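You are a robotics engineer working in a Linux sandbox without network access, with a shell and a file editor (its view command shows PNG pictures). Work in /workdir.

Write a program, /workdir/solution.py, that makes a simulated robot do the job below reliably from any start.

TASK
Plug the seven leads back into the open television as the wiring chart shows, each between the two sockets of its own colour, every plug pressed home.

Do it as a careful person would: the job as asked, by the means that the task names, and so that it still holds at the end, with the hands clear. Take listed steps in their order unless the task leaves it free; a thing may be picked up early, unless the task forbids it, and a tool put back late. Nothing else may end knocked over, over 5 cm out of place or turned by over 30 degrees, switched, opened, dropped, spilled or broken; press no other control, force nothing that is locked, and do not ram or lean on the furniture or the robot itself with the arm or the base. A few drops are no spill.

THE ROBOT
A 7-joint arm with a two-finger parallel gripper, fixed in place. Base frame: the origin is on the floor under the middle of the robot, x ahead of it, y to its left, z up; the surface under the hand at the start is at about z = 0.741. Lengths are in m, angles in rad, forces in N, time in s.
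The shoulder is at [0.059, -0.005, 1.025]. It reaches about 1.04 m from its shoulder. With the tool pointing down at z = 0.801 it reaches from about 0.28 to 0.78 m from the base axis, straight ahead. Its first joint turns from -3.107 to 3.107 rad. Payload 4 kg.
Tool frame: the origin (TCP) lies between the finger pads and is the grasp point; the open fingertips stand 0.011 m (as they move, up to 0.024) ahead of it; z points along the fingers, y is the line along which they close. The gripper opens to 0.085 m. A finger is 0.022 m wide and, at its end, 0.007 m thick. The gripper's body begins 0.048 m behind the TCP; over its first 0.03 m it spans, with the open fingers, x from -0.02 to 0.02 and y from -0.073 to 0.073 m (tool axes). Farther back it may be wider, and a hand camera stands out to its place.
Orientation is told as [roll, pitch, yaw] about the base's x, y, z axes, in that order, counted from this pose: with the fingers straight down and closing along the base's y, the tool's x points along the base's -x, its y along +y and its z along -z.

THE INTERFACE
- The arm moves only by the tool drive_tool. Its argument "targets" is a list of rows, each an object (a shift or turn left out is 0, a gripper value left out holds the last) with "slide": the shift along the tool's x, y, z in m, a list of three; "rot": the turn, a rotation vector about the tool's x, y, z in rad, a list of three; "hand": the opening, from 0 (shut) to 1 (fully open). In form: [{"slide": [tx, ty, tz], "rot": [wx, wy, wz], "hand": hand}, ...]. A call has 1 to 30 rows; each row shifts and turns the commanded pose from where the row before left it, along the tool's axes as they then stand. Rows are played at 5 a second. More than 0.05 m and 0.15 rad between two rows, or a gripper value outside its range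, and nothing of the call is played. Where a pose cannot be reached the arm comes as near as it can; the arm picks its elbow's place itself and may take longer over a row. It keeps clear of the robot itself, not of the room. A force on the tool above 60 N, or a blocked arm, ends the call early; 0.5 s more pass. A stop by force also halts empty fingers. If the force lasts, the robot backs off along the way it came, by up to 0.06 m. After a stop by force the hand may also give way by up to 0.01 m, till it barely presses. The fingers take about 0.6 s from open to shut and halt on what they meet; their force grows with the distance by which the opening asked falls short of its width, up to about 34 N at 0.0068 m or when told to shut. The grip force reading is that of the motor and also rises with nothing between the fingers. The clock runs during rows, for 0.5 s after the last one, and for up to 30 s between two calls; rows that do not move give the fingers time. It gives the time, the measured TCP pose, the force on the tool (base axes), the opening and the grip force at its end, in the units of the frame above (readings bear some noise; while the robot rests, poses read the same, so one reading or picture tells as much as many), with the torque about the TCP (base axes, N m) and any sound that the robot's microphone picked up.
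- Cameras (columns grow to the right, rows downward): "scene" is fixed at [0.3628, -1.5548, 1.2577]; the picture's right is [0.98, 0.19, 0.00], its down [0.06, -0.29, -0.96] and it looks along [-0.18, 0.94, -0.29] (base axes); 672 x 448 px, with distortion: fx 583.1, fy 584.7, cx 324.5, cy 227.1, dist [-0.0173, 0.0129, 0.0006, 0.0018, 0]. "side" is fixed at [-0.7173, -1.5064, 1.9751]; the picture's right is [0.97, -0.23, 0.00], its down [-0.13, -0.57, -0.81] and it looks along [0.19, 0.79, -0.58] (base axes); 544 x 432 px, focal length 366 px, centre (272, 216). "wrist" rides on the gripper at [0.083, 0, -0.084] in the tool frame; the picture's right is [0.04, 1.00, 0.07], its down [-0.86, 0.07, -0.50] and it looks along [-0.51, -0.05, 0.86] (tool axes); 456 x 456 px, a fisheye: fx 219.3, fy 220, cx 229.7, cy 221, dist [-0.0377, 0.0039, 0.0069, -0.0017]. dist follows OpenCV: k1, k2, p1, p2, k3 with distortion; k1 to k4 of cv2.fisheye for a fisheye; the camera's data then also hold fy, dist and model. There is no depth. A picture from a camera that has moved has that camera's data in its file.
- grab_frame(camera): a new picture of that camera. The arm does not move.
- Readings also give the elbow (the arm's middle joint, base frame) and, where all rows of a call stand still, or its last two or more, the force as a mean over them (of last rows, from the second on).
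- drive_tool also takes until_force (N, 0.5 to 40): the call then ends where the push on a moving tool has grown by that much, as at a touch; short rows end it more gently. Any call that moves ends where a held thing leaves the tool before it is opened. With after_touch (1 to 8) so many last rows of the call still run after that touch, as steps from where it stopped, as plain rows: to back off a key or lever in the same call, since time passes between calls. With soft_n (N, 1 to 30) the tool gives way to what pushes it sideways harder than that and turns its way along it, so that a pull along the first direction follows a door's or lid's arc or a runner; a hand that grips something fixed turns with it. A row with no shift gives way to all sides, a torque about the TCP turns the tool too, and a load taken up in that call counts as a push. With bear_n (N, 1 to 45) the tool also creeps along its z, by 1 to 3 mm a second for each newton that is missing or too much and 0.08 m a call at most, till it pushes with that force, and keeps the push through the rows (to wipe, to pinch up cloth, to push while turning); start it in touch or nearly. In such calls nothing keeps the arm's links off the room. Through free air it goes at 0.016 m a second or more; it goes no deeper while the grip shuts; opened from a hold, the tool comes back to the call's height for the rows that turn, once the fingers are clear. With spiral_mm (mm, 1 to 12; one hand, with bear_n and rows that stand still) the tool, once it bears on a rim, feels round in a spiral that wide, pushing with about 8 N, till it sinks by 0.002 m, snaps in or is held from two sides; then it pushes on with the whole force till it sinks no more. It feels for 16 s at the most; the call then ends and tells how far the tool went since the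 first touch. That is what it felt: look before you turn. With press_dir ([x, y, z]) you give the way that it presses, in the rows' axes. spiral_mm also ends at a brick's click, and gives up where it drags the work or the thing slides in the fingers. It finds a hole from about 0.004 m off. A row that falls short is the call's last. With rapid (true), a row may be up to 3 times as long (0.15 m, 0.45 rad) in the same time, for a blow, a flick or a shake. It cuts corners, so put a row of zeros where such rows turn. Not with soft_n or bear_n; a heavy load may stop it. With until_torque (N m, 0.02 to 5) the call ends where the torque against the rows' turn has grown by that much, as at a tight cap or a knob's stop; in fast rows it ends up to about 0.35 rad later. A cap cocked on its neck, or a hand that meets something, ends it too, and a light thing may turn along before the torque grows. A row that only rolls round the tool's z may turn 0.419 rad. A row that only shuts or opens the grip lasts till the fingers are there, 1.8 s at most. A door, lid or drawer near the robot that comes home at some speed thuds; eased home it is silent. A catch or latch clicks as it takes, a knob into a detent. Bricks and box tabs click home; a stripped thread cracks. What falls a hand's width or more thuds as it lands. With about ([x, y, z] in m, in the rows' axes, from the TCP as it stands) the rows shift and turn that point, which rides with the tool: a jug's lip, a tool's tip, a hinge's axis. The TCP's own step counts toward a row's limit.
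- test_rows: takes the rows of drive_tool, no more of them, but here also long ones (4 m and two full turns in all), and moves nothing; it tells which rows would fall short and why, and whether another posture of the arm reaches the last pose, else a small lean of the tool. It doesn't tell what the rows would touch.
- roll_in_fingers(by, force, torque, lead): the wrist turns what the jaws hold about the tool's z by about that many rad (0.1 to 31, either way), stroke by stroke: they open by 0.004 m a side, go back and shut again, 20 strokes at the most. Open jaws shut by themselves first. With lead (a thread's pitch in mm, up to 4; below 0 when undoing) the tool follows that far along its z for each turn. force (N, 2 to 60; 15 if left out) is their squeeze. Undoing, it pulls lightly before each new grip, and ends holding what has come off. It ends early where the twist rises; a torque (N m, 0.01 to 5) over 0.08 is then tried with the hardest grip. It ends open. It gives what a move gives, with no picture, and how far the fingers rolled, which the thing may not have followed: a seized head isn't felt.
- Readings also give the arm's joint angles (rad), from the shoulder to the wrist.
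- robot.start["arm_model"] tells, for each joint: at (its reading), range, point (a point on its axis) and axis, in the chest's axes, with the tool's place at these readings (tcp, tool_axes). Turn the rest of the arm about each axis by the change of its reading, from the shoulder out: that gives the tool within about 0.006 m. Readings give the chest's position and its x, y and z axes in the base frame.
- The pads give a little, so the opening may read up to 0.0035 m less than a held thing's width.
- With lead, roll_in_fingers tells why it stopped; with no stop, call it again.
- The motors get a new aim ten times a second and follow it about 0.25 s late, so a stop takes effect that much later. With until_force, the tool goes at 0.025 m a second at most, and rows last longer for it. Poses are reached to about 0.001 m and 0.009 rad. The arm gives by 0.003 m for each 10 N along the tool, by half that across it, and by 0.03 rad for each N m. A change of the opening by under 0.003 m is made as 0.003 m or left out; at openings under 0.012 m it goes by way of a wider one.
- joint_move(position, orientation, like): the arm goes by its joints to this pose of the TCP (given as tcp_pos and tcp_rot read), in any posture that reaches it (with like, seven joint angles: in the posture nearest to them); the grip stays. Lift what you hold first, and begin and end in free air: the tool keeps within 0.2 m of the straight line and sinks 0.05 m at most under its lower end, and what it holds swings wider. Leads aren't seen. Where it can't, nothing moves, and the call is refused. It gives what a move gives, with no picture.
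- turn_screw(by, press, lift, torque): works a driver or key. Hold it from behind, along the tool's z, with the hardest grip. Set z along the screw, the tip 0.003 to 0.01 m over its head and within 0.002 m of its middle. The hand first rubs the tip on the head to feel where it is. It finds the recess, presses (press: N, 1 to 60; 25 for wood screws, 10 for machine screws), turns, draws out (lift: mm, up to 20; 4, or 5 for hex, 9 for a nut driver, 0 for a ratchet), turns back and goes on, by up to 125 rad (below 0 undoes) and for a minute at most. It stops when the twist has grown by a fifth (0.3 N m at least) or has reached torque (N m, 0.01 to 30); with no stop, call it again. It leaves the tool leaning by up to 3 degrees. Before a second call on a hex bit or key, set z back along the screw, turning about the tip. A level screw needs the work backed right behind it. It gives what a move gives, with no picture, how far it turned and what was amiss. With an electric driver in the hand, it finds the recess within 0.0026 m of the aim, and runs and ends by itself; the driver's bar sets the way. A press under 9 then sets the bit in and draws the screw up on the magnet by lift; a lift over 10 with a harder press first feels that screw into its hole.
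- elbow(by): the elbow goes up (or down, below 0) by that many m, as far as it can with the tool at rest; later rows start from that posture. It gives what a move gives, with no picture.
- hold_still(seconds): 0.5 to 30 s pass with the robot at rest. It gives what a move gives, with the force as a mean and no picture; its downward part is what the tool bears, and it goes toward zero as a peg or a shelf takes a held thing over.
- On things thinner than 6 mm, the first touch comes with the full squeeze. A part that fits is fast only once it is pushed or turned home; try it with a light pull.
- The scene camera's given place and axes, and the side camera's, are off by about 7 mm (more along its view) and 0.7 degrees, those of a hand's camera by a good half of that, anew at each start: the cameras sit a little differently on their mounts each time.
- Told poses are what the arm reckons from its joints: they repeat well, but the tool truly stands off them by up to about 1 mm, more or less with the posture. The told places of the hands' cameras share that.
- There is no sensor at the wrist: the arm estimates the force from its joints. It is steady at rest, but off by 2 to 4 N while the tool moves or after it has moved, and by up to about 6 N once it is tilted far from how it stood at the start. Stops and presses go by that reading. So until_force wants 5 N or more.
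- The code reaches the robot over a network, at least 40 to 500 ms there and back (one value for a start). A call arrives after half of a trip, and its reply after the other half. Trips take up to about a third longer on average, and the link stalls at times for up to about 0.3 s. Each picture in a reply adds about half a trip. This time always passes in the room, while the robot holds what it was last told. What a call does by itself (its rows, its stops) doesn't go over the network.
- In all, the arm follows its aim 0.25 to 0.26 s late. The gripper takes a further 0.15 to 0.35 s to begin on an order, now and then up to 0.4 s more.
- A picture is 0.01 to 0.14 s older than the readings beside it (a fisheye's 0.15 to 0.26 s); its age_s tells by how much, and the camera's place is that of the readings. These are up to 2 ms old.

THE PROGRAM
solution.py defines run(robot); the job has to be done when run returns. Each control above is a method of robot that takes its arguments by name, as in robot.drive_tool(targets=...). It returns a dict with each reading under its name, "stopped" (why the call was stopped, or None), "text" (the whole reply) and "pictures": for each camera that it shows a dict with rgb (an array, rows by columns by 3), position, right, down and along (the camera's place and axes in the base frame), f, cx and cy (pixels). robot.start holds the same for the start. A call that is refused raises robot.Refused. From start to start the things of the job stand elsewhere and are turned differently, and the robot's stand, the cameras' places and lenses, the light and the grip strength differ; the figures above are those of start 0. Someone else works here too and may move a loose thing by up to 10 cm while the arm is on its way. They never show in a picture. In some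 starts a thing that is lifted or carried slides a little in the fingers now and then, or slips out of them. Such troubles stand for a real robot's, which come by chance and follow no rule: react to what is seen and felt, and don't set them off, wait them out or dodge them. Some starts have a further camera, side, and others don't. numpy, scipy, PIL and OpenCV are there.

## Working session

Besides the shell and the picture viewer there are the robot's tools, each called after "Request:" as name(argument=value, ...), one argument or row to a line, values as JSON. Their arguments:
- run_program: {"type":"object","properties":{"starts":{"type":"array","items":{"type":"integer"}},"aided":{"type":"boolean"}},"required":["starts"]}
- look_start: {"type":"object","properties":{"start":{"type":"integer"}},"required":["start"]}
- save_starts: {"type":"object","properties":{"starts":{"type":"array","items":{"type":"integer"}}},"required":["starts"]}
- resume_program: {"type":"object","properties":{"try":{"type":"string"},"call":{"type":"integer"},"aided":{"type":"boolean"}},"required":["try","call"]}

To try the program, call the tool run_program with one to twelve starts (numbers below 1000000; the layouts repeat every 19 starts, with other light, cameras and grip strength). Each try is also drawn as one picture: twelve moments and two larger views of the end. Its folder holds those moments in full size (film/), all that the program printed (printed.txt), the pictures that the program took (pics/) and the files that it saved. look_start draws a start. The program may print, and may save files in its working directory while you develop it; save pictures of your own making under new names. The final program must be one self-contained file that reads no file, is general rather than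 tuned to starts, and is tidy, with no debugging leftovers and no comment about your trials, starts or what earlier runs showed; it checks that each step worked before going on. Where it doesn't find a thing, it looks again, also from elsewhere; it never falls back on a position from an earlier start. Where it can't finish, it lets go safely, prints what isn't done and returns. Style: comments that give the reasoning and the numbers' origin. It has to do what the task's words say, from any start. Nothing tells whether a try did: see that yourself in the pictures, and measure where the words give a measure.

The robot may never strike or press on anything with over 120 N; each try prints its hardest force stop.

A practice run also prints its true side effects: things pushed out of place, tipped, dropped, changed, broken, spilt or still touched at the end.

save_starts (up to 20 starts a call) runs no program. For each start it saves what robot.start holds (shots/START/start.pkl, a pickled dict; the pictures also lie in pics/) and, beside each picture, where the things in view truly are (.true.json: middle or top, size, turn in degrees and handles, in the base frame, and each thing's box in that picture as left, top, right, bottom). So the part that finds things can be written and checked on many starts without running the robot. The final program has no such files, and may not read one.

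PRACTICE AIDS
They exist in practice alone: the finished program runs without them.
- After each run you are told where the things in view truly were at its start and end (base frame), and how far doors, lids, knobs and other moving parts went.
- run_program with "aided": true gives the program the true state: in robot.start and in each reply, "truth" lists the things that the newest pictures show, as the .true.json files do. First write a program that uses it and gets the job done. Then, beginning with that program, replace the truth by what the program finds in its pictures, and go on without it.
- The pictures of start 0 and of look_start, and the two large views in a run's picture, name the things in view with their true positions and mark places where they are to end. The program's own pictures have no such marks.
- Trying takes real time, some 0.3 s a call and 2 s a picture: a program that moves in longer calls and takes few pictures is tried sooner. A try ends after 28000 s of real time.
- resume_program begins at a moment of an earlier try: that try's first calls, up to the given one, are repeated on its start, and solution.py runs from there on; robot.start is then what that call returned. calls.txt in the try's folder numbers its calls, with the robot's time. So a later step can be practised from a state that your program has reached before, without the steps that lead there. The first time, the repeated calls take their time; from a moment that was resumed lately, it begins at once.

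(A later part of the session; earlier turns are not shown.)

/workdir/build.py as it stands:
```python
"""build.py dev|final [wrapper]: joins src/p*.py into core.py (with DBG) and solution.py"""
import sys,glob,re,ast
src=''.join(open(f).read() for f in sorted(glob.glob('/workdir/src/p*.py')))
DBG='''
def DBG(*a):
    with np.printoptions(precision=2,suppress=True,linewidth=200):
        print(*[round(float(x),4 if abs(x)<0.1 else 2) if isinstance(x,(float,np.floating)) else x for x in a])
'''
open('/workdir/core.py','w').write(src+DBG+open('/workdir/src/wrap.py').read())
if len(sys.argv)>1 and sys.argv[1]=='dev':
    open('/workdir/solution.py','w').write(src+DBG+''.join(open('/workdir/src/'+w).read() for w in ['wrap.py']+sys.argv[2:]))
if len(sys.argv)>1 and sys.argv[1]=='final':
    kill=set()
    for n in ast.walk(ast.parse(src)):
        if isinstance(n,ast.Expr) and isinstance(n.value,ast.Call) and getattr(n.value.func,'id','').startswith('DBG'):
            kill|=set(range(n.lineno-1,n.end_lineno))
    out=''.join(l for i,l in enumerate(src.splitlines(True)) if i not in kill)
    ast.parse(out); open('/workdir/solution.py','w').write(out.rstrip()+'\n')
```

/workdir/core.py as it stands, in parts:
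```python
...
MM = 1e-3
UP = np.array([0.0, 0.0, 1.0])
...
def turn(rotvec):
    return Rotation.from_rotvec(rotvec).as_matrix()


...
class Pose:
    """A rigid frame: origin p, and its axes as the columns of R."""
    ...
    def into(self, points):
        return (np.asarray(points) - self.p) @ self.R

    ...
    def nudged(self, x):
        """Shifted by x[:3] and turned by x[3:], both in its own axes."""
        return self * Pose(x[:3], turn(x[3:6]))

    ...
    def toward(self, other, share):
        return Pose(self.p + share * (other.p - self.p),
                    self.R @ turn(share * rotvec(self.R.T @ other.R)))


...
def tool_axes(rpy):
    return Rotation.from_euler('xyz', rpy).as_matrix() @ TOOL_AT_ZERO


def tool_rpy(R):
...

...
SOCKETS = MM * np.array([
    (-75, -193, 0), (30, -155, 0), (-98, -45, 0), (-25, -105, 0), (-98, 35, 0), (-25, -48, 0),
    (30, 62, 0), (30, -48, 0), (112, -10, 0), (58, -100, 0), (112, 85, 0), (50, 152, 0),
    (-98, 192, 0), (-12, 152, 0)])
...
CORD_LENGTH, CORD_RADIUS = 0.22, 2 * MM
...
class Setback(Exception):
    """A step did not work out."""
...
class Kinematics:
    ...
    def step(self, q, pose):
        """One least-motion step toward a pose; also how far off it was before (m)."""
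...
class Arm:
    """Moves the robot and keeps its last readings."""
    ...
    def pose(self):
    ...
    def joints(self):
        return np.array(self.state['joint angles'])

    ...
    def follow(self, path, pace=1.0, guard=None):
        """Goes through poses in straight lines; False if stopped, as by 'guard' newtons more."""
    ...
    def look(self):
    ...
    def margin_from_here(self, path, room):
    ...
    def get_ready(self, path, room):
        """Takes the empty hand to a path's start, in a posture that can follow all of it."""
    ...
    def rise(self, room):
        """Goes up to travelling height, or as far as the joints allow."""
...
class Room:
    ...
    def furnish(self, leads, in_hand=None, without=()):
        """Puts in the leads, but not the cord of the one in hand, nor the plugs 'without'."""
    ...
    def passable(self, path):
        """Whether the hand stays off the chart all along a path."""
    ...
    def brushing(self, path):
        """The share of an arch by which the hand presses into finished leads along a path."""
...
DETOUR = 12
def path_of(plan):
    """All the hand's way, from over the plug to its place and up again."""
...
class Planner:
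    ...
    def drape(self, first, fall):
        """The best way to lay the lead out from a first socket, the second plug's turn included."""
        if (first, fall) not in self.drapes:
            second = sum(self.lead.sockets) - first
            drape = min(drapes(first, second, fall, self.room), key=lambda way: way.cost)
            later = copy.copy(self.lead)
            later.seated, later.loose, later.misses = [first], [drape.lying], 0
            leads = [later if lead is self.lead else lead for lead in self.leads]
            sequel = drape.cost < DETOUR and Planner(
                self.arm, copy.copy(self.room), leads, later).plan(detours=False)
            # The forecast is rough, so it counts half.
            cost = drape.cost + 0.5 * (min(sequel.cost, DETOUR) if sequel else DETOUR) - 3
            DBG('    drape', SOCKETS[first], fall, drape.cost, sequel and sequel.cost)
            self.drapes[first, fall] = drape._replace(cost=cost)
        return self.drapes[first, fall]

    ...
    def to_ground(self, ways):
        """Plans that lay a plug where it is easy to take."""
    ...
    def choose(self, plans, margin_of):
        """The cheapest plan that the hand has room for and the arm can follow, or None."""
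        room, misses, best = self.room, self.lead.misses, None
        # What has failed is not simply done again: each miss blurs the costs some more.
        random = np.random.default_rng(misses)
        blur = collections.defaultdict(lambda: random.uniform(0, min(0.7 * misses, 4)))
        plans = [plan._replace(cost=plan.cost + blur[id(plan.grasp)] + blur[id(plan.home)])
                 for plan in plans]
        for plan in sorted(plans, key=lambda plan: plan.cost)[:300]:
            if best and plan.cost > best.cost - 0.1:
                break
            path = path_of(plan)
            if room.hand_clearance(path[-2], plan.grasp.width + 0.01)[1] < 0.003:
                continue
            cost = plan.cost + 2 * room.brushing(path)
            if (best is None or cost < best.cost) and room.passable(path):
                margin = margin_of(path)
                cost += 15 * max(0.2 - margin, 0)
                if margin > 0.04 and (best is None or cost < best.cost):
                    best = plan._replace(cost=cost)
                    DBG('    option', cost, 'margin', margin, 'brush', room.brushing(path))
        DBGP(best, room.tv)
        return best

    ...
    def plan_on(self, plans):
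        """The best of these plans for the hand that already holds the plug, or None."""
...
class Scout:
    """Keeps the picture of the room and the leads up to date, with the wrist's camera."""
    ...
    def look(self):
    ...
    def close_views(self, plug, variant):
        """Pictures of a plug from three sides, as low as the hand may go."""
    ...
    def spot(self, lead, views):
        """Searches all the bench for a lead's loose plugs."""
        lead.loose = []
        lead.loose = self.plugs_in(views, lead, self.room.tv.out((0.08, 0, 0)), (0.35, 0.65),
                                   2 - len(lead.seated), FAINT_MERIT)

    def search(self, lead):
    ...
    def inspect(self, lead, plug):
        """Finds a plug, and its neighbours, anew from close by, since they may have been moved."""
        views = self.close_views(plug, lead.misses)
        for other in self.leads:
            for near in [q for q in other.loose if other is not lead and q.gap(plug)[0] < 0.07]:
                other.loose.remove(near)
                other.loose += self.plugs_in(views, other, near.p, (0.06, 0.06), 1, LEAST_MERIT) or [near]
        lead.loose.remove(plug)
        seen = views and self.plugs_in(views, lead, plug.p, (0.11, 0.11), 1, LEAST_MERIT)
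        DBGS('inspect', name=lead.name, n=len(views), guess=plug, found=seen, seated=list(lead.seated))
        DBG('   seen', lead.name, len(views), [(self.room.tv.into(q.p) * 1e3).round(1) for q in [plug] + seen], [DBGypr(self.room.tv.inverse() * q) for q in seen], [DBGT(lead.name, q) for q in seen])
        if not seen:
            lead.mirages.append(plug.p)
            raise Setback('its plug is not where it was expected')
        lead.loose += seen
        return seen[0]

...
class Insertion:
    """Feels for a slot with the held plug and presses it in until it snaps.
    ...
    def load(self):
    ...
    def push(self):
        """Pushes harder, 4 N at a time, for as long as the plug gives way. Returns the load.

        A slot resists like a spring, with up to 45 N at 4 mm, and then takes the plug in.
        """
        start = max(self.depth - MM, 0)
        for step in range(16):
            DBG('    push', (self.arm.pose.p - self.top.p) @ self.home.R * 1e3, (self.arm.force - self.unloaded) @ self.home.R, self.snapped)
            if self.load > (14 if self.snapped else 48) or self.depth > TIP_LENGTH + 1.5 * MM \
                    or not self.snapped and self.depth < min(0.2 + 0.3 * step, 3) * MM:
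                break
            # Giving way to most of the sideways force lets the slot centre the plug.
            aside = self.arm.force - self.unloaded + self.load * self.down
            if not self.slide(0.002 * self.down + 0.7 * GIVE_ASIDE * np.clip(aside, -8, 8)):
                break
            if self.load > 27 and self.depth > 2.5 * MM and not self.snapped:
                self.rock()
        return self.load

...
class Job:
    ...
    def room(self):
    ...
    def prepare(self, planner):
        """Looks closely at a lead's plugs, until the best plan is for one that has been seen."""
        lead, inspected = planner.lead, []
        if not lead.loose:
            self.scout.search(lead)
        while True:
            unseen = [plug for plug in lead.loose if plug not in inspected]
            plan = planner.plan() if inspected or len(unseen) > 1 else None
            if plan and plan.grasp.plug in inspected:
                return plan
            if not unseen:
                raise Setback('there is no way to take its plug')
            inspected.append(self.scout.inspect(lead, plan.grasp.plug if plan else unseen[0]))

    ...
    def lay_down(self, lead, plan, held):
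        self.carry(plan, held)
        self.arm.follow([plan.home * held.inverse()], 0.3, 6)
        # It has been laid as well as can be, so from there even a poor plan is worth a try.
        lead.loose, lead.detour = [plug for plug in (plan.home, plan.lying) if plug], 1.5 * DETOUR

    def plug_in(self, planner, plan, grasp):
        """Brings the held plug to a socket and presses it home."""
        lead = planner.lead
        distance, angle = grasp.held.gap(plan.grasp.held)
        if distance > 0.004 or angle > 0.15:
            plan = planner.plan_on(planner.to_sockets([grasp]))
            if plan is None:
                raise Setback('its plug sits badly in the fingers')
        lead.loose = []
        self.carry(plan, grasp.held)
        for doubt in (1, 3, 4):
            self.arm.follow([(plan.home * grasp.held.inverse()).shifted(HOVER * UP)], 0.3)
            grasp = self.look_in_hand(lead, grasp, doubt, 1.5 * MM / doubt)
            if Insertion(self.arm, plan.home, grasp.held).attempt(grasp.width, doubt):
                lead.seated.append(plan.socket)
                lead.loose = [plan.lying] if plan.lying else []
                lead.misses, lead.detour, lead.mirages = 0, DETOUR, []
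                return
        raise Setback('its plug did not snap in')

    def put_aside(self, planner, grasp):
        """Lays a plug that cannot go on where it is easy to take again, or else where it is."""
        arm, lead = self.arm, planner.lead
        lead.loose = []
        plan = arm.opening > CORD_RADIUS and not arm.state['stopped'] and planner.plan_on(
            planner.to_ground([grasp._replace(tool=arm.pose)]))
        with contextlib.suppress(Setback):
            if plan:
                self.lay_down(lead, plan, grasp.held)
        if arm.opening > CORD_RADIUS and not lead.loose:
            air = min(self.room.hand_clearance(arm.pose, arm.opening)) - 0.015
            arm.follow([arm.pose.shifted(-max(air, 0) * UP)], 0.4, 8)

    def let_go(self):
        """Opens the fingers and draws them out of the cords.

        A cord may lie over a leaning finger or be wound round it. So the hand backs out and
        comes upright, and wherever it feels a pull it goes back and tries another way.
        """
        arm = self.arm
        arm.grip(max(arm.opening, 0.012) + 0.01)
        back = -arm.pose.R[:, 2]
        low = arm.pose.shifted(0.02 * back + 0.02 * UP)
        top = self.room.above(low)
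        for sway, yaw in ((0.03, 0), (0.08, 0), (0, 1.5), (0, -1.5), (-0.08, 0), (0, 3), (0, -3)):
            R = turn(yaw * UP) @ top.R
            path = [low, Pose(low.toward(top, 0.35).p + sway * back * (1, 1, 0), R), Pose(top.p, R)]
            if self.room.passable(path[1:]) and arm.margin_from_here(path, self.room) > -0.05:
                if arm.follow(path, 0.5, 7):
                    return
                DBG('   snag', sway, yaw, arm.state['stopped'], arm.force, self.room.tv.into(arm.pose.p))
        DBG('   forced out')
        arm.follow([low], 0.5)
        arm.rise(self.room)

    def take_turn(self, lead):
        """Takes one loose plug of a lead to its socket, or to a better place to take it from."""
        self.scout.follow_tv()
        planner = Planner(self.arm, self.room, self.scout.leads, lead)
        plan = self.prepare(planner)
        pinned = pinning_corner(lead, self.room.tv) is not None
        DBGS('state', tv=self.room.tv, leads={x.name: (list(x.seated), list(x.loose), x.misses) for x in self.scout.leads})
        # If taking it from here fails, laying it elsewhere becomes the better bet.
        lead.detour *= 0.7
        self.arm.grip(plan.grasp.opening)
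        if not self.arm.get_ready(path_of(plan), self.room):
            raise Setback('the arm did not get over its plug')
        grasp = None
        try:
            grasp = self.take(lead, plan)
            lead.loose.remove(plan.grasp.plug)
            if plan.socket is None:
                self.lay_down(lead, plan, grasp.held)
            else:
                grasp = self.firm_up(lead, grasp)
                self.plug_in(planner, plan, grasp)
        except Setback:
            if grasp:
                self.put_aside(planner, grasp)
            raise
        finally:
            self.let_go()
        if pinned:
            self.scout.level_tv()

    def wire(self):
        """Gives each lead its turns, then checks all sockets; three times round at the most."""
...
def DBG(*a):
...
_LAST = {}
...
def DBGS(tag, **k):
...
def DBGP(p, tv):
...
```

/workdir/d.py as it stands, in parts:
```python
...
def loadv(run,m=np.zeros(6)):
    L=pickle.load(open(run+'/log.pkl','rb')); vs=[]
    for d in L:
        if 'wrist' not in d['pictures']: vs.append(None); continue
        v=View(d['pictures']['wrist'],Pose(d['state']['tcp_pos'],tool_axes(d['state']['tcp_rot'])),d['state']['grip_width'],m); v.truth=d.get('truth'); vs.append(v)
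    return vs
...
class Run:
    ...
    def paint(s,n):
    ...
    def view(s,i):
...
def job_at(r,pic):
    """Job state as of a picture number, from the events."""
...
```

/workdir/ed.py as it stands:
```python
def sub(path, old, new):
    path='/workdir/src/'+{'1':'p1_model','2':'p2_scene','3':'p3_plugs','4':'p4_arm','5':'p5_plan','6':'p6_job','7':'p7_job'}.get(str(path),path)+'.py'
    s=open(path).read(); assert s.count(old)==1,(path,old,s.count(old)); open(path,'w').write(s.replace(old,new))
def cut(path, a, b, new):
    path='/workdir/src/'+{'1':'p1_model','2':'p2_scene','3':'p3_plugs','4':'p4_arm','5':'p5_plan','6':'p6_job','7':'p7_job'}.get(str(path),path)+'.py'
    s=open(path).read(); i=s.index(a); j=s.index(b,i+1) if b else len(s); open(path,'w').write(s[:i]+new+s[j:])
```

```bash
cd /workdir && cat > /tmp/e4.py <<'E'
import sys; sys.path.insert(0,'/workdir')
from ed import *
sub(7,"        start = max(self.depth - MM, 0)\n","")
cut(7,"        for sway, yaw in ((0.03","    def take_turn",'''        for sway, share, yaw in ((0.03, 1, 0), (0.08, 0.5, 0), (0, 1, 1.5), (0, 1, -1.5),
                                 (-0.08, 1, 0), (0, 1, 3), (0, 1, -3)):
            R = turn(yaw * UP) @ low.toward(top, share).R
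            path = [low, Pose(low.toward(top, 0.35).p + sway * back * (1, 1, 0), R), Pose(top.p, R)]
            if self.room.passable(path[1:]) and arm.margin_from_here(path, self.room) > -0.05:
                arm.follow(path, 0.5, 8)
                if not arm.state['stopped']:
                    break
                DBG('   snag', sway, yaw, arm.state['stopped'][:50], arm.force, self.room.tv.into(arm.pose.p))
                DBGS('snag', view=arm.look() and 0)
        else:
            DBG('   forced out')
            arm.follow([low], 0.5)
        arm.rise(self.room)

''')
sub(7,"""        lead.loose = []
        plan = arm.opening > CORD_RADIUS and not arm.state['stopped'] and planner.plan_on(
            planner.to_ground([grasp._replace(tool=arm.pose)]))
""","""        plan = arm.opening > CORD_RADIUS and not arm.state['stopped'] and planner.plan_on(
            planner.to_ground([grasp._replace(tool=arm.pose)]))
        lead.loose = []
""")
sub(7,"""        if not self.arm.get_ready(path_of(plan), self.room):
            raise Setback('the arm did not get over its plug')
""","""        self.room.furnish(self.scout.leads)
        if not self.arm.get_ready(path_of(plan), self.room):
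            raise Setback('the arm did not get over its plug')
        self.room.furnish(self.scout.leads, lead, lead.loose)
""")
sub(7,"""if plug], 1.5 * DETOUR
""","""if plug], 1.5 * DETOUR
        lead.misses += 1
""")
sub(7,"""            if not unseen:
""","""            if not unseen:
                lead.loose = []
""")
sub(6,"""        views = self.close_views(plug, lead.misses)
""","""        views = self.close_views(plug, lead.misses)
        lead.loose.remove(plug)
        if len(views) < 2:
            raise Setback('the camera cannot get near its plug')
""")
sub(6,"""        lead.loose.remove(plug)
        seen = views and self""","""        seen = self""")
E
python3 /tmp/e4.py; export OMP_NUM_THREADS=1 OPENBLAS_NUM_THREADS=1; python3 build.py dev; python3 -m pyflakes solution.py 2>&1 | head; cat > t28.py <<'E'
# smoke test with an ideal fake arm, pictures faked by the nearest logged one
from d import *
import core
r=Run('011_start3'); job,L=job_at(r,12); arm=job.arm; sc=job.scout
class F:
    class Refused(Exception): pass
    def __init__(s): s.st=dict(arm.state); s.start=r.L['start']; s.cmd=arm.pose; s.floor=None
    def put(s,P):
        q=np.array(s.st['joint angles'])[None]
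        for _ in range(3): q,_=arm.kinematics.step(q,P)
        s.cmd=P; p=P.p.copy(); f=[0,0,0]; h=''
        if s.floor is not None and p[2]<s.floor[2]:
            d=s.floor[2]-p[2]; ins=np.linalg.norm((p-s.floor)[:2])<0.001; k=min(0.3*d,0.008) if ins else 0
            if k>0.004: k=0.008; h='snap'
            p[2]=s.floor[2]-k; f=[0,0,(d-k)*2200]
        s.st=dict(s.st,tcp_pos=p,tcp_rot=tool_rpy(P.R),stopped=None,ft_force=f,heard=h); s.st['joint angles']=q[0]
    def drive_tool(s,targets,**k):
        assert 1<=len(targets)<=30
        for t in targets:
            assert np.linalg.norm(t.get('slide',0))<=0.05 and np.linalg.norm(t.get('rot',0))<=0.15
            s.put(s.cmd.nudged([*t.get('slide',(0,0,0)),*t.get('rot',(0,0,0))]))
            if 'hand' in t: s.st['grip_width']=max(t['hand']*0.085,0.018); s.floor=None
        return s.st
    def joint_move(s,position,orientation,like):
        s.st['joint angles']=like; s.put(Pose(position,tool_axes(orientation))); return s.st
arm.robot=F(); arm.state=arm.robot.st
v=r.view(3); Arm.look=lambda s:v
for l,x in zip(sorted(sc.leads,key=lambda lead: abs(SOCKETS[lead.sockets, 1].mean())),pickle.load(open('v/loose3.pkl','rb'))): l.loose=x
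sc.lookouts=[(r.view(i),r.tv) for i in range(1,8)]
core.tv_shift=lambda *a:None; core.track_plug=lambda v,p,tv,g:(0.1,g); core.fit_held=lambda v,p,h,d:h; core.sight_slots=lambda *a:[]
real=Scout.plugs_in; l=L['red']; l.paint=r.paint('red'); sc.spot(l,[r.view(i) for i in range(1,12)])
Scout.plugs_in=lambda s,views,lead,around,*a:[Pose(around,s.g.R)]
cv=Scout.close_views
def f(s,plug,k): s.g=plug; return cv(s,plug,k)
Scout.close_views=f
ii=Insertion.__init__
def g(s,*a): ii(s,*a); arm.robot.floor=s.top.p+(0.0015,0,0)
Insertion.__init__=g; core._LAST['t0']=0
sc.leads=sc.leads[:2]; job.wire()
E
python3 t28.py 2>&1 | grep -v "option\|push\|fit" | cut -c1-150 | head -60 | tail -45
```

```text
python3.13: No module named pyflakes
   near 0.02 0.1 [0. 0. 0.] [6 0 0] False [ 0.  0. 20.] 
   near 0 0.1 [0. 0. 0.] [6 0 0] False [0. 0. 0.] 
   width 0.018 wanted 0.018 [0 0 0]
   held [0. 0. 0.] [0. 0. 0.] 0.018 
   held [0. 0. 0.] [0. 0. 0.] 0.018 
   level 3.0 [0. 0. 0.]
   level 0.0 [0.  0.  6.6]
   feel [-0. -0. -0.] 0.0003
   feel [-0.   -0.    1.75] 0.9
== white 1 t 107.8 pic 0 call 0 real 1799032890 cpu 11
   tv shift None None
   seen white 3 [array([ -15. , -315. ,  -32.8]), array([ -15. , -315. ,  -32.8])] [array([-67,  10,   0])] ['']
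   plan 1.97 plug [ -15 -315] socket [ -75 -193] w 18 slant 30 g 1.58 lean [-0.5  0. ] lying None yaw -1.98 orbit -0.88
   posture -0.0587 10
   near 0.02 0.1 [0. 0. 0.] [-67  10   0] False [ 0.  0. 20.] 
   near 0 0.1 [0. 0. 0.] [-67  10   0] False [ 0. -0.  0.] 
   width 0.018 wanted 0.018 [0 0 0]
   held [0. 0. 0.] [0. 0. 0.] 0.018 
   held [0. 0. 0.] [0. 0. 0.] 0.018 
   level 3.0 [0 0 0]
   level 0.0003 [0.  0.  6.6]
   feel [0. 0. 0.] -0.0003
   feel [-0.    0.   -1.75] 0.9
== yellow 0 t 107.8 pic 0 call 0 real 1799032890 cpu 12
   tv shift None None
   plan none
    drape [-0.1  -0.04  0.  ] -1 6.04 None
   plan 4.91 plug [ -94 -250] socket [ -25 -105] w 18 slant 39 g 2.68 lean [ 0.6 -0. ] lying None yaw 1.9 orbit 0.85
    drape [-0.1  -0.04  0.  ] 1 2.06 4.91
   plan 5.31 plug [ -70 -265] socket [-98 -45] w 18 slant 45 g 2.41 lean [ 0.7 -0. ] lying None yaw 1.17 orbit -1.94
    drape [-0.03 -0.1   0.  ] -1 4.43 5.31
   plan 4.42 plug [  20 -265] socket [-98 -45] w 18 slant -45 g 2.28 lean [0.7 0. ] lying None yaw -4.31 orbit -2.58
    drape [-0.03 -0.1   0.  ] 1 4.43 4.42
   plan 9.98 plug [-127 -268] socket [ -25 -105] w 18 slant 39 g 4.15 lean [0.6 0. ] lying [ -70 -265] yaw 3.31 orbit None
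   posture 0.15 4
   seen yellow 3 [array([-126.6, -268.5,  -34.3]), array([-126.6, -268.5,  -34.3])] [array([-176,    0,    0])] ['']
   plan 9.98 plug [-127 -268] socket [ -25 -105] w 18 slant 39 g 4.15 lean [0.6 0. ] lying [ -70 -265] yaw 3.31 orbit None
   posture -0.0702 14
   near 0.02 0.1 [0. 0. 0.] [-176    0    0] False [ 0.  0. 20.] 
   near 0 0.1 [0. 0. 0.] [-176    0    0] False [-0.  0.  0.] 
   width 0.018 wanted 0.018 [0 0 0]
   held [0. 0. 0.] [0. 0. 0.] 0.018 
   held [0. 0. 0.] [0. 0. 0.] 0.018 
   level 3.0 [0. 0. 0.]
   level 0.0 [0.  0.  6.6]
```

```bash
cd /workdir && cat > /tmp/e5.py <<'E'
import sys; sys.path.insert(0,'/workdir')
from ed import *
sub(5,"        DBGP(best, room.tv)\n","")
sub(5,"                    DBG('    option', cost, 'margin', margin, 'brush', room.brushing(path))\n","")
sub(5,"            DBG('    drape', SOCKETS[first], fall, drape.cost, sequel and sequel.cost)\n","")
sub(7,"""        pinned = pinning_corner""","""        DBGP(plan, self.room.tv)
        pinned = pinning_corner""")
sub(7,"""            if plan is None:
                raise Setback('its plug sits""","""            DBGP(plan, self.room.tv)
            if plan is None:
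                raise Setback('its plug sits""")
sub(7,"""        with contextlib.suppress(Setback):
""","""        DBGP(plan or None, self.room.tv)
        with contextlib.suppress(Setback):
""")
E
python3 /tmp/e5.py; python3 build.py dev; rm -rf src_v3; cp -r src src_v3
```

```text
(no output)
```

Request:
run_program(
  starts=[19,20,21,22,23,24,25,26,8,9,10,11],
  aided=true,
)

```text
start 19: the program ran to its end; ended at 1816 s after 913 calls; force stops 0; side effects: none; picture: runs/012_start19/film.png
truly, at the start (base frame, m): brown lead middle [0.448, 0.144, 0.752]; brown plug middle [0.325, 0.174, 0.754], turned -104.0 degrees; brown plug middle [0.57, 0.115, 0.754], turned -104.0 degrees; pink lead middle [0.473, 0.243, 0.752]; pink plug middle [0.352, 0.271, 0.754], turned -102.0 degrees; pink plug middle [0.594, 0.218, 0.754], turned -102.0 degrees; red lead middle [0.562, 0.161, 0.751]; red plug middle [0.439, 0.211, 0.754], turned -112.0 degrees; red plug middle [0.687, 0.113, 0.754], turned -112.0 degrees; blue lead middle [0.329, -0.496, 0.751]; blue plug middle [0.202, -0.464, 0.754], turned -104.0 degrees; blue plug middle [0.456, -0.526, 0.754], turned -104.0 degrees; green lead middle [0.505, 0.305, 0.751]; green plug middle [0.376, 0.341, 0.754], turned -105.0 degrees; green plug middle [0.635, 0.272, 0.754], turned -105.0 degrees; yellow lead middle [0.431, -0.425, 0.752]
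truly, at the end (base frame, m): brown lead middle [0.381, 0.043, 0.857]; brown plug middle [0.352, 0.075, 0.795], turned -97.0 degrees; brown plug middle [0.433, 0.024, 0.795], turned -98.0 degrees; pink lead middle [0.542, -0.021, 0.828]; pink plug middle [0.548, -0.057, 0.795], turned -96.0 degrees; pink plug middle [0.495, 0.017, 0.794], turned -94.0 degrees; red lead middle [0.434, -0.14, 0.832]; red plug middle [0.464, -0.07, 0.795], turned 85.0 degrees; red plug middle [0.452, -0.179, 0.795], turned -98.0 degrees; blue lead middle [0.495, -0.213, 0.84]; blue plug middle [0.537, -0.151, 0.795], turned 85.0 degrees; blue plug middle [0.473, -0.234, 0.795], turned -95.0 degrees; green lead middle [0.361, -0.099, 0.821]; green plug middle [0.334, -0.082, 0.795], turned 81.0 degrees; green plug middle [0.397, -0.173, 0.795], turned -100.0 degrees; yellow lead middle [0.343, -0.194, 0.856]
                                                                                                                                                                                                                                                                                                                                                                                                                                                                                                                                                                                                                                                                                                                                                                                                                                                                                                                                                                                                                                                                                                                                                                                                                                                                                                                                                                                                                                                                                                                                                      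                                                                                                                                                                                                                                                                                                                                                                                                                                                                                                                                                                                                                                                                                                                                                                                                                                                                                                                                                                                                                                            .

start 20: the program ran to its end; ended at 1600 s after 833 calls; force stops 0; side effects: none; picture: runs/012_start20/film.png
truly, at the start (base frame, m): brown lead middle [0.528, 0.06, 0.743]; brown plug middle [0.403, 0.08, 0.746], turned -99.0 degrees; brown plug middle [0.652, 0.042, 0.746], turned -99.0 degrees; pink lead middle [0.602, 0.135, 0.743]; pink plug middle [0.482, 0.165, 0.746], turned -104.0 degrees; pink plug middle [0.723, 0.107, 0.746], turned -104.0 degrees; red lead middle [0.65, 0.076, 0.743]; red plug middle [0.526, 0.126, 0.746], turned -111.0 degrees; red plug middle [0.775, 0.029, 0.746], turned -111.0 degrees; blue lead middle [0.414, -0.548, 0.743]; blue plug middle [0.284, -0.565, 0.746], turned -85.0 degrees; blue plug middle [0.543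, -0.527, 0.746], turned -82.0 degrees; green lead middle [0.654, 0.182, 0.743]; green plug middle [0.526, 0.221, 0.746], turned -106.0 degrees; green plug middle [0.783, 0.146, 0.746], turned -106.0 degrees; yellow lead middle [0.457, -0.48, 0.743]
truly, at the end (base frame, m): brown lead middle [0.484, -0.043, 0.838]; brown plug middle [0.471, -0.005, 0.786], turned 77.0 degrees; brown plug middle [0.545, -0.064, 0.787], turned -102.0 degrees; pink lead middle [0.623, -0.104, 0.84]; pink plug middle [0.65, -0.158, 0.786], turned -102.0 degrees; pink plug middle [0.605, -0.078, 0.786], turned -105.0 degrees; red lead middle [0.541, -0.206, 0.849]; red plug middle [0.565, -0.161, 0.787], turned -105.0 degrees; red plug middle [0.539, -0.268, 0.787], turned 78.0 degrees; blue lead middle [0.611, -0.306, 0.801]; blue plug middle [0.628, -0.25, 0.787], turned -105.0 degrees; blue plug middle [0.554, -0.325, 0.786], turned 78.0 degrees; green lead middle [0.442, -0.209, 0.849]; green plug middle [0.434, -0.157, 0.787], turned 79.0 degrees; green plug middle [0.486, -0.255, 0.787], turned -105.0 degrees; yellow lead middle [0.447, -0.299, 0.829]
                                                                                                                                                                                                                                                                                                                                                                                                                                                                                                                                                                                                                                                                                                                                                                                                                                                                                                                                                                                                                                                                                                                                                                                                                                                                                    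                                                                                                                                                                                                                                                                                                                                                                                                                                                                                                                                                                                                                                                                                                                                                                                                                                                                                                                                                                                                                                                                                                                                                                                                                                                                                                              .

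start 21: the program ran to its end; ended at 3492 s after 1698 calls; force stops 0; side effects: none; picture: runs/012_start21/film.png
truly, at the start (base frame, m): brown lead middle [0.42, 0.221, 0.734]; brown plug middle [0.297, 0.193, 0.737], turned -77.0 degrees; brown plug middle [0.542, 0.251, 0.737], turned -77.0 degrees; pink lead middle [0.387, 0.296, 0.734]; pink plug middle [0.264, 0.28, 0.737], turned -82.0 degrees; pink plug middle [0.51, 0.314, 0.737], turned -82.0 degrees; red lead middle [0.49, 0.29, 0.734]; red plug middle [0.362, 0.254, 0.737], turned -74.0 degrees; red plug middle [0.618, 0.328, 0.737], turned -74.0 degrees; blue lead middle [0.639, -0.435, 0.734]; blue plug middle [0.525, -0.501, 0.737], turned -59.0 degrees; blue plug middle [0.751, -0.368, 0.737], turned -59.0 degrees; green lead middle [0.534, 0.352, 0.734]; green plug middle [0.401, 0.364, 0.737], turned -95.0 degrees; green plug middle [0.668, 0.342, 0.737], turned -95.0 degrees; yellow lead middle [0.626, -0.28, 0.734]
truly, at the end (base frame, m): brown lead middle [0.346, 0.075, 0.828]; brown plug middle [0.414, 0.091, 0.778], turned 110.0 degrees; brown plug middle [0.32, 0.097, 0.778], turned -69.0 degrees; pink lead middle [0.521, 0.084, 0.839]; pink plug middle [0.472, 0.113, 0.777], turned -72.0 degrees; pink plug middle [0.554, 0.072, 0.777], turned -69.0 degrees; red lead middle [0.516, -0.044, 0.834]; red plug middle [0.524, -0.082, 0.777], turned -69.0 degrees; red plug middle [0.485, 0.021, 0.777], turned -68.0 degrees; blue lead middle [0.571, -0.081, 0.838]; blue plug middle [0.588, -0.018, 0.778], turned -69.0 degrees; blue plug middle [0.568, -0.121, 0.777], turned -68.0 degrees; green lead middle [0.382, -0.118, 0.776]; green plug middle [0.472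, -0.101, 0.777], turned -71.0 degrees; yellow lead middle [0.461, -0.155, 0.825]; yellow plug middle [0.403, -0.124, 0.778], turned 111.0 degrees
                                                                                                                                                                                                                                                                                                                                                                                                                                                                                                                                                                                                                                                                                                                                                                                                                                                                                                                                                                                                                                                                                                                                                                                                                                                                                                                                                                                                                                                                                                                                                                                                                                                                                                                                                                                                                                                                                                                                                                                                                                                                                                                                                                                                                                                                                                                                             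                                                                                                                                                                                                                                                     .

start 22: the program ran to its end; ended at 4819 s after 2322 calls; force stops 0; side effects: none; picture: runs/012_start22/film.png
truly, at the start (base frame, m): brown lead middle [0.477, 0.346, 0.751]; brown plug middle [0.364, 0.29, 0.754], turned -63.0 degrees; brown plug middle [0.589, 0.403, 0.754], turned -63.0 degrees; pink lead middle [0.377, 0.382, 0.751]; pink plug middle [0.258, 0.345, 0.754], turned -72.0 degrees; pink plug middle [0.495, 0.42, 0.754], turned -72.0 degrees; red lead middle [0.422, 0.315, 0.751]; red plug middle [0.29, 0.3, 0.754], turned -83.0 degrees; red plug middle [0.555, 0.332, 0.754], turned -83.0 degrees; blue lead middle [0.661, -0.258, 0.751]; blue plug middle [0.53, -0.245, 0.754], turned -95.0 degrees; blue plug middle [0.791, -0.268, 0.754], turned -95.0 degrees; green lead middle [0.343, 0.471, 0.751]; green plug middle [0.216, 0.429, 0.754], turned -71.0 degrees; green plug middle [0.469, 0.516, 0.754], turned -71.0 degrees; yellow lead middle [0.522, -0.218, 0.751]
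truly, at the end (base frame, m): brown lead middle [0.507, 0.046, 0.788]; brown plug middle [0.421, 0.115, 0.784], turned -149.0 degrees; brown plug middle [0.609, 0.06, 0.759], turned -64.0 degrees; pink lead middle [0.493, 0.18, 0.854]; pink plug middle [0.54, 0.149, 0.794], turned -75.0 degrees; pink plug middle [0.462, 0.197, 0.794], turned -75.0 degrees; red lead middle [0.477, 0.024, 0.83]; red plug middle [0.497, -0.001, 0.794], turned 107.0 degrees; red plug middle [0.467, 0.104, 0.794], turned -72.0 degrees; blue lead middle [0.556, -0.019, 0.836]; blue plug middle [0.566, 0.057, 0.794], turned 106.0 degrees; blue plug middle [0.538, -0.043, 0.794], turned -72.0 degrees; green lead middle [0.381, 0.003, 0.854]; green plug middle [0.351, 0.044, 0.794], turned 109.0 degrees; green plug middle [0.444, -0.016, 0.794], turned -76.0 degrees; yellow lead middle [0.415, -0.135, 0.802]
                                                                                                                                                                                                                                                                                                                                                                                                                                                                                                                                                                                                                                                                                                                                                                                                                                                                                                                                                                                                                                                                                                                                                                                                                                                                                                                                                                                                                                                                                                                                                           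                                                                                                                                                                                                                                                                                                                                                                                                                                                                                                                                                                                                                                                                                                                                                                                                                                                                                                                                                                                                                                       .

start 23: the program ran to its end; ended at 4392 s after 2175 calls; force stops 0; side effects: none; picture: runs/012_start23/film.png
truly, at the start (base frame, m): brown lead middle [0.581, -0.021, 0.754]; brown plug middle [0.486, 0.059, 0.756], turned -127.0 degrees; brown plug middle [0.68, -0.099, 0.755], turned -129.0 degrees; pink lead middle [0.578, 0.134, 0.752]; pink plug middle [0.455, 0.148, 0.755], turned -96.0 degrees; pink plug middle [0.702, 0.123, 0.755], turned -96.0 degrees; red lead middle [0.514, 0.101, 0.752]; red plug middle [0.388, 0.143, 0.755], turned -108.0 degrees; red plug middle [0.642, 0.061, 0.755], turned -108.0 degrees; blue lead middle [0.39, -0.598, 0.752]; blue plug middle [0.26, -0.612, 0.755], turned -84.0 degrees; blue plug middle [0.52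, -0.583, 0.755], turned -84.0 degrees; green lead middle [0.555, 0.193, 0.752]; green plug middle [0.422, 0.213, 0.755], turned -98.0 degrees; green plug middle [0.687, 0.176, 0.755], turned -98.0 degrees; yellow lead middle [0.53, -0.499, 0.752]
truly, at the end (base frame, m): brown lead middle [0.703, 0.081, 0.76]; brown plug middle [0.768, 0.122, 0.759], turned 26.0 degrees; brown plug middle [0.692, -0.008, 0.756], turned -156.0 degrees; pink lead middle [0.604, 0.001, 0.852]; pink plug middle [0.637, -0.049, 0.798], turned -98.0 degrees; pink plug middle [0.585, 0.026, 0.797], turned -101.0 degrees; red lead middle [0.527, -0.126, 0.851]; red plug middle [0.553, -0.061, 0.797], turned -97.0 degrees; red plug middle [0.538, -0.169, 0.797], turned -98.0 degrees; blue lead middle [0.582, -0.208, 0.841]; blue plug middle [0.624, -0.143, 0.798], turned 83.0 degrees; blue plug middle [0.558, -0.224, 0.797], turned -96.0 degrees; green lead middle [0.436, -0.113, 0.852]; green plug middle [0.483, -0.162, 0.796], turned 83.0 degrees; green plug middle [0.422, -0.069, 0.795], turned -95.0 degrees; yellow lead middle [0.442, -0.203, 0.851]
                                                                                                                                                                                                                                                                                                                                                                                                                                                                                                                                                                                                                                                                                                                                                                                                                                                                                                                                                                                                                                                                                                                                                                                                                                                                                           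                                                                                                                                                                                                                                                                                                                                                                                                                                                                                                                                                                                                                                                                                                                                                                                                                                                                                                                                                                                                                                                                                                                                                                                                                                                                                                       .

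start 24: the program ran to its end; ended at 1546 s after 829 calls; force stops 0; side effects: none; picture: runs/012_start24/film.png
truly, at the start (base frame, m): brown lead middle [0.568, 0.212, 0.745]; brown plug middle [0.446, 0.245, 0.75], turned -105.0 degrees; brown plug middle [0.689, 0.178, 0.748], turned -106.0 degrees; pink lead middle [0.6, 0.36, 0.745]; pink plug middle [0.479, 0.334, 0.748], turned -77.0 degrees; pink plug middle [0.721, 0.388, 0.748], turned -77.0 degrees; red lead middle [0.488, 0.251, 0.745]; red plug middle [0.354, 0.26, 0.748], turned -93.0 degrees; red plug middle [0.621, 0.245, 0.748], turned -93.0 degrees; blue lead middle [0.558, -0.439, 0.745]; blue plug middle [0.431, -0.473, 0.748], turned -74.0 degrees; blue plug middle [0.683, -0.403, 0.748], turned -74.0 degrees; green lead middle [0.505, 0.386, 0.745]; green plug middle [0.372, 0.376, 0.748], turned -85.0 degrees; green plug middle [0.638, 0.399, 0.748], turned -85.0 degrees; yellow lead middle [0.545, -0.324, 0.745]
truly, at the end (base frame, m): brown lead middle [0.468, 0.176, 0.83]; brown plug middle [0.49, 0.131, 0.788], turned -96.0 degrees; brown plug middle [0.41, 0.181, 0.788], turned -99.0 degrees; pink lead middle [0.574, 0.095, 0.85]; pink plug middle [0.605, 0.05, 0.789], turned -97.0 degrees; pink plug middle [0.552, 0.123, 0.788], turned -98.0 degrees; red lead middle [0.495, -0.003, 0.84]; red plug middle [0.508, -0.073, 0.788], turned 81.0 degrees; red plug middle [0.521, 0.036, 0.788], turned -96.0 degrees; blue lead middle [0.558, -0.114, 0.827]; blue plug middle [0.594, -0.046, 0.788], turned 83.0 degrees; blue plug middle [0.529, -0.128, 0.788], turned -95.0 degrees; green lead middle [0.418, 0.008, 0.818]; green plug middle [0.391, 0.025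, 0.788], turned 82.0 degrees; green plug middle [0.453, -0.066, 0.788], turned -100.0 degrees; yellow lead middle [0.407, -0.063, 0.822]
                                                                                                                                                                                                                                                                                                                                                                                                                                                                                                                                                                                                                                                                                                                                                                                                                                                                                                                                                                                                                                                                                                                                                                                                                                                                                                                                                                                                                                                                                                                                                                                                                                                                                                                                                                                                                                                                                                                                                                                                                                                                                                                                                                                                                                                                                                                                                      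                                                                                                                                                                                                                                            .

start 25: the program ran to its end; ended at 3367 s after 1974 calls; force stops 0; side effects: none; picture: runs/012_start25/film.png
truly, at the start (base frame, m): brown lead middle [0.458, 0.172, 0.751]; brown plug middle [0.334, 0.194, 0.753], turned -100.0 degrees; brown plug middle [0.582, 0.152, 0.753], turned -100.0 degrees; pink lead middle [0.544, 0.243, 0.751]; pink plug middle [0.429, 0.29, 0.753], turned -112.0 degrees; pink plug middle [0.659, 0.197, 0.754], turned -112.0 degrees; red lead middle [0.574, 0.212, 0.75]; red plug middle [0.443, 0.189, 0.753], turned -79.0 degrees; red plug middle [0.705, 0.238, 0.753], turned -79.0 degrees; blue lead middle [0.365, -0.505, 0.75]; blue plug middle [0.241, -0.463, 0.753], turned -108.0 degrees; blue plug middle [0.49, -0.545, 0.753], turned -108.0 degrees; green lead middle [0.474, 0.297, 0.75]; green plug middle [0.342, 0.319, 0.753], turned -99.0 degrees; green plug middle [0.607, 0.277, 0.753], turned -99.0 degrees; yellow lead middle [0.433, -0.36, 0.751]
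truly, at the end (base frame, m): brown lead middle [0.375, 0.072, 0.844]; brown plug middle [0.361, 0.108, 0.794], turned 79.0 degrees; brown plug middle [0.437, 0.052, 0.794], turned -101.0 degrees; pink lead middle [0.518, 0.016, 0.847]; pink plug middle [0.545, -0.038, 0.794], turned -100.0 degrees; pink plug middle [0.498, 0.04, 0.794], turned -103.0 degrees; red lead middle [0.44, -0.073, 0.838]; red plug middle [0.439, -0.152, 0.794], turned 78.0 degrees; red plug middle [0.46, -0.045, 0.794], turned -100.0 degrees; blue lead middle [0.478, -0.188, 0.84]; blue plug middle [0.527, -0.131, 0.794], turned 80.0 degrees; blue plug middle [0.456, -0.209, 0.794], turned -100.0 degrees; green lead middle [0.364, -0.087, 0.812]; green plug middle [0.33, -0.045, 0.794], turned 80.0 degrees; green plug middle [0.385, -0.141, 0.794], turned -104.0 degrees; yellow lead middle [0.282, -0.194, 0.806]
                                                                                                                                                                                                                                                                                                                                                                                                                                                                                                                                                                                                                                                                                                                                                                                                                                                                                                                                                                                                                                                                                                                                                                                                                                                                                                                                                                                                                                                                                                                                                     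                                                                                                                                                                                                                                                                                                                                                                                                                                                                                                                                                                                                                                                                                                                                                                                                                                                                                                                                                                                                                                             .

start 26: the program ran to its end; ended at 3107 s after 1755 calls; force stops 0; side effects: none; picture: runs/012_start26/film.png
truly, at the start (base frame, m): brown lead middle [0.454, 0.188, 0.733]; brown plug middle [0.329, 0.205, 0.736], turned -97.0 degrees; brown plug middle [0.579, 0.174, 0.736], turned -97.0 degrees; pink lead middle [0.52, 0.292, 0.733]; pink plug middle [0.409, 0.347, 0.736], turned -115.0 degrees; pink plug middle [0.633, 0.24, 0.736], turned -115.0 degrees; red lead middle [0.452, 0.246, 0.733]; red plug middle [0.321, 0.274, 0.736], turned -102.0 degrees; red plug middle [0.583, 0.22, 0.736], turned -102.0 degrees; blue lead middle [0.282, -0.469, 0.733]; blue plug middle [0.151, -0.483, 0.736], turned -83.0 degrees; blue plug middle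 [0.412, -0.452, 0.736], turned -83.0 degrees; green lead middle [0.477, 0.352, 0.733]; green plug middle [0.35, 0.394, 0.736], turned -108.0 degrees; green plug middle [0.605, 0.313, 0.736], turned -108.0 degrees; yellow lead middle [0.445, -0.339, 0.733]
truly, at the end (base frame, m): brown lead middle [0.344, 0.101, 0.823]; brown plug middle [0.335, 0.142, 0.778], turned 73.0 degrees; brown plug middle [0.406, 0.078, 0.776], turned -105.0 degrees; pink lead middle [0.469, 0.027, 0.825]; pink plug middle [0.504, -0.022, 0.777], turned 71.0 degrees; pink plug middle [0.465, 0.06, 0.777], turned -107.0 degrees; red lead middle [0.383, -0.047, 0.816]; red plug middle [0.387, -0.125, 0.777], turned 71.0 degrees; red plug middle [0.419, -0.02, 0.776], turned -105.0 degrees; blue lead middle [0.424, -0.167, 0.822]; blue plug middle [0.477, -0.113, 0.776], turned 75.0 degrees; blue plug middle [0.399, -0.183, 0.776], turned -105.0 degrees; green lead middle [0.318, -0.037, 0.794]; green plug middle [0.289, -0.008, 0.776], turned 70.0 degrees; green plug middle [0.335, -0.109, 0.776], turned -110.0 degrees; yellow lead middle [0.292, -0.095, 0.775]
                                                                                                                                                                                                                                                                                                                                                                                                                                                                                                                                                                                                                                                                                                                                                                                                                                                                                                                                                                                                                                                                                                                                                                                                                                                                                   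                                                                                                                                                                                                                                                                                                                                                                                                                                                                                                                                                                                                                                                                                                                                                                                                                                                                                                                                                                                                                                                                                                                                                                                                                                                                                                               .

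start 8: the program ran to its end; ended at 2959 s after 1520 calls; force stops 0; side effects: none; picture: runs/012_start8/film.png
truly, at the start (base frame, m): brown lead middle [0.374, 0.324, 0.741]; brown plug middle [0.249, 0.308, 0.743], turned -82.0 degrees; brown plug middle [0.498, 0.342, 0.743], turned -82.0 degrees; pink lead middle [0.351, 0.419, 0.741]; pink plug middle [0.231, 0.389, 0.743], turned -76.0 degrees; pink plug middle [0.472, 0.45, 0.743], turned -76.0 degrees; red lead middle [0.455, 0.423, 0.74]; red plug middle [0.328, 0.385, 0.743], turned -73.0 degrees; red plug middle [0.582, 0.464, 0.743], turned -73.0 degrees; blue lead middle [0.617, -0.273, 0.74]; blue plug middle [0.502, -0.335, 0.743], turned -61.0 degrees; blue plug middle [0.73, -0.207, 0.743], turned -59.0 degrees; green lead middle [0.418, 0.484, 0.74]; green plug middle [0.286, 0.46, 0.743], turned -79.0 degrees; green plug middle [0.549, 0.512, 0.743], turned -79.0 degrees; yellow lead middle [0.606, -0.172, 0.741]
truly, at the end (base frame, m): brown lead middle [0.329, 0.178, 0.829]; brown plug middle [0.389, 0.199, 0.784], turned 112.0 degrees; brown plug middle [0.294, 0.208, 0.784], turned -70.0 degrees; pink lead middle [0.47, 0.213, 0.828]; pink plug middle [0.528, 0.178, 0.784], turned 108.0 degrees; pink plug middle [0.447, 0.22, 0.784], turned -71.0 degrees; red lead middle [0.456, 0.088, 0.833]; red plug middle [0.496, 0.025, 0.784], turned 108.0 degrees; red plug middle [0.459, 0.128, 0.784], turned -69.0 degrees; blue lead middle [0.547, 0.024, 0.846]; blue plug middle [0.561, 0.088, 0.784], turned -70.0 degrees; blue plug middle [0.54, -0.014, 0.784], turned -68.0 degrees; green lead middle [0.377, 0.058, 0.81]; green plug middle [0.347, 0.06, 0.784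], turned 108.0 degrees; green plug middle [0.444, 0.007, 0.784], turned -70.0 degrees; yellow lead middle [0.402, -0.01, 0.818]
                                                                                                                                                                                                                                                                                                                                                                                                                                                                                                                                                                                                                                                                                                                                                                                                                                                                                                                                                                                                                                                                                                                                                                                                                                                                                                                                                                                                                                                                                                                                                                                                                                                                                                                                                                                                                                                                                                                                                                                                                                                                                                                                                                                                                                                                                                                                                               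                                                                                                                                                                                                                                   .

start 9: the program ran to its end; ended at 3197 s after 1568 calls; force stops 0; side effects: none; picture: runs/012_start9/film.png
truly, at the start (base frame, m): brown lead middle [0.59, 0.213, 0.737]; brown plug middle [0.464, 0.224, 0.74], turned -95.0 degrees; brown plug middle [0.715, 0.204, 0.74], turned -95.0 degrees; pink lead middle [0.525, 0.29, 0.737]; pink plug middle [0.4, 0.291, 0.74], turned -90.0 degrees; pink plug middle [0.649, 0.29, 0.74], turned -90.0 degrees; red lead middle [0.629, 0.274, 0.737]; red plug middle [0.495, 0.28, 0.742], turned -92.0 degrees; red plug middle [0.762, 0.267, 0.74], turned -93.0 degrees; blue lead middle [0.519, -0.45, 0.737]; blue plug middle [0.392, -0.418, 0.74], turned -103.0 degrees; blue plug middle [0.647, -0.479, 0.74], turned -103.0 degrees; green lead middle [0.63, 0.336, 0.737]; green plug middle [0.497, 0.332, 0.74], turned -88.0 degrees; green plug middle [0.764, 0.343, 0.74], turned -88.0 degrees; yellow lead middle [0.628, -0.302, 0.737]
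truly, at the end (base frame, m): brown lead middle [0.49, 0.064, 0.83]; brown plug middle [0.469, 0.098, 0.78], turned 90.0 degrees; brown plug middle [0.555, 0.057, 0.78], turned -89.0 degrees; pink lead middle [0.642, 0.002, 0.835]; pink plug middle [0.678, -0.013, 0.78], turned 88.0 degrees; pink plug middle [0.616, 0.056, 0.78], turned 87.0 degrees; red lead middle [0.599, -0.094, 0.847]; red plug middle [0.593, -0.144, 0.781], turned -89.0 degrees; red plug middle [0.595, -0.034, 0.78], turned 87.0 degrees; blue lead middle [0.65, -0.162, 0.846]; blue plug middle [0.676, -0.108, 0.781], turned -90.0 degrees; blue plug middle [0.621, -0.196, 0.78], turned -91.0 degrees; green lead middle [0.491, -0.096, 0.845]; green plug middle [0.466, -0.059, 0.78], turned -93.0 degrees; green plug middle [0.538, -0.143, 0.78], turned -93.0 degrees; yellow lead middle [0.523, -0.185, 0.814]
                                                                                                                                                                                                                                                                                                                                                                                                                                                                                                                                                                                                                                                                                                                                                                                                                                                                                                                                                                                                                                                                                                                                                                                                                                                                                                                                                                                                                                                                                                                                                                 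                                                                                                                                                                                                                                                                                                                                                                                                                                                                                                                                                                                                                                                                                                                                                                                                                                                                                                                                                                                                                                 .

start 10: the program ran to its end; ended at 1958 s after 1020 calls; force stops 0; side effects: none; picture: runs/012_start10/film.png
truly, at the start (base frame, m): brown lead middle [0.448, 0.239, 0.742]; brown plug middle [0.322, 0.233, 0.745], turned -87.0 degrees; brown plug middle [0.574, 0.247, 0.745], turned -87.0 degrees; pink lead middle [0.549, 0.367, 0.742]; pink plug middle [0.431, 0.328, 0.745], turned -71.0 degrees; pink plug middle [0.666, 0.408, 0.745], turned -71.0 degrees; red lead middle [0.536, 0.274, 0.742]; red plug middle [0.404, 0.254, 0.745], turned -81.0 degrees; red plug middle [0.668, 0.296, 0.745], turned -81.0 degrees; blue lead middle [0.488, -0.406, 0.742]; blue plug middle [0.357, -0.409, 0.745], turned -88.0 degrees; blue plug middle [0.619, -0.4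, 0.745], turned -88.0 degrees; green lead middle [0.544, 0.438, 0.742]; green plug middle [0.411, 0.424, 0.745], turned -83.0 degrees; green plug middle [0.676, 0.456, 0.745], turned -83.0 degrees; yellow lead middle [0.526, -0.298, 0.742]
truly, at the end (base frame, m): brown lead middle [0.358, 0.101, 0.828]; brown plug middle [0.421, 0.112, 0.785], turned 101.0 degrees; brown plug middle [0.33, 0.137, 0.785], turned -81.0 degrees; pink lead middle [0.511, 0.107, 0.841]; pink plug middle [0.555, 0.067, 0.785], turned -79.0 degrees; pink plug middle [0.482, 0.122, 0.785], turned -83.0 degrees; red lead middle [0.473, -0.049, 0.831]; red plug middle [0.496, -0.078, 0.785], turned 99.0 degrees; red plug middle [0.478, 0.029, 0.786], turned -81.0 degrees; blue lead middle [0.547, -0.1, 0.834]; blue plug middle [0.57, -0.028, 0.785], turned 101.0 degrees; blue plug middle [0.532, -0.125, 0.785], turned -79.0 degrees; green lead middle [0.388, -0.025, 0.812]; green plug middle [0.356, -0.017, 0.785], turned 97.0 degrees; green plug middle [0.441, -0.087, 0.785], turned -84.0 degrees; yellow lead middle [0.397, -0.096, 0.819]
                                                                                                                                                                                                                                                                                                                                                                                                                                                                                                                                                                                                                                                                                                                                                                                                                                                                                                                                                                                                                                                                                                                                                                                                                                                                                                         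                                                                                                                                                                                                                                                                                                                                                                                                                                                                                                                                                                                                                                                                                                                                                                                                                                                                                                                                                                                                                                                                                                                                                                                                                                                                                         .

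start 11: the program ran to its end; ended at 1688 s after 981 calls; force stops 0; side effects: none; picture: runs/012_start11/film.png
truly, at the start (base frame, m): brown lead middle [0.499, 0.324, 0.734]; brown plug middle [0.373, 0.331, 0.737], turned -93.0 degrees; brown plug middle [0.625, 0.319, 0.737], turned -93.0 degrees; pink lead middle [0.434, 0.41, 0.735]; pink plug middle [0.311, 0.389, 0.737], turned -80.0 degrees; pink plug middle [0.556, 0.43, 0.739], turned -81.0 degrees; red lead middle [0.527, 0.394, 0.735]; red plug middle [0.394, 0.404, 0.741], turned -94.0 degrees; red plug middle [0.661, 0.387, 0.737], turned -94.0 degrees; blue lead middle [0.499, -0.355, 0.734]; blue plug middle [0.371, -0.384, 0.737], turned -77.0 degrees; blue plug middle [0.626, -0.323, 0.737], turned -77.0 degrees; green lead middle [0.508, 0.441, 0.734]; green plug middle [0.374, 0.451, 0.737], turned -94.0 degrees; green plug middle [0.641, 0.434, 0.737], turned -94.0 degrees; yellow lead middle [0.643, -0.177, 0.734]
truly, at the end (base frame, m): brown lead middle [0.498, 0.234, 0.809]; brown plug middle [0.517, 0.207, 0.777], turned -85.0 degrees; brown plug middle [0.429, 0.241, 0.778], turned -85.0 degrees; pink lead middle [0.606, 0.188, 0.838]; pink plug middle [0.645, 0.148, 0.777], turned -87.0 degrees; pink plug middle [0.579, 0.211, 0.778], turned -88.0 degrees; red lead middle [0.552, 0.055, 0.838]; red plug middle [0.565, 0.119, 0.778], turned -86.0 degrees; red plug middle [0.571, 0.01, 0.777], turned -85.0 degrees; blue lead middle [0.62, -0.015, 0.825]; blue plug middle [0.651, 0.053, 0.778], turned 95.0 degrees; blue plug middle [0.602, -0.04, 0.778], turned -85.0 degrees; green lead middle [0.466, 0.05, 0.843]; green plug middle [0.438, 0.085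, 0.778], turned -88.0 degrees; green plug middle [0.517, 0.007, 0.777], turned -89.0 degrees; yellow lead middle [0.497, -0.044, 0.821]
                                                                                                                                                                                                                                                                                                                                                                                                                                                                                                                                                                                                                                                                                                                                                                                                                                                                                                                                                                                                                                                                                                                                                                                                                                                                                                                                                                                                                                                                                                                                                                                                                                                                                                                                                                                                                                                                                                                                                                                                                                                                                                                                                                                                                                                                                                                                                       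                                                                                                                                                                                                                                           .
```

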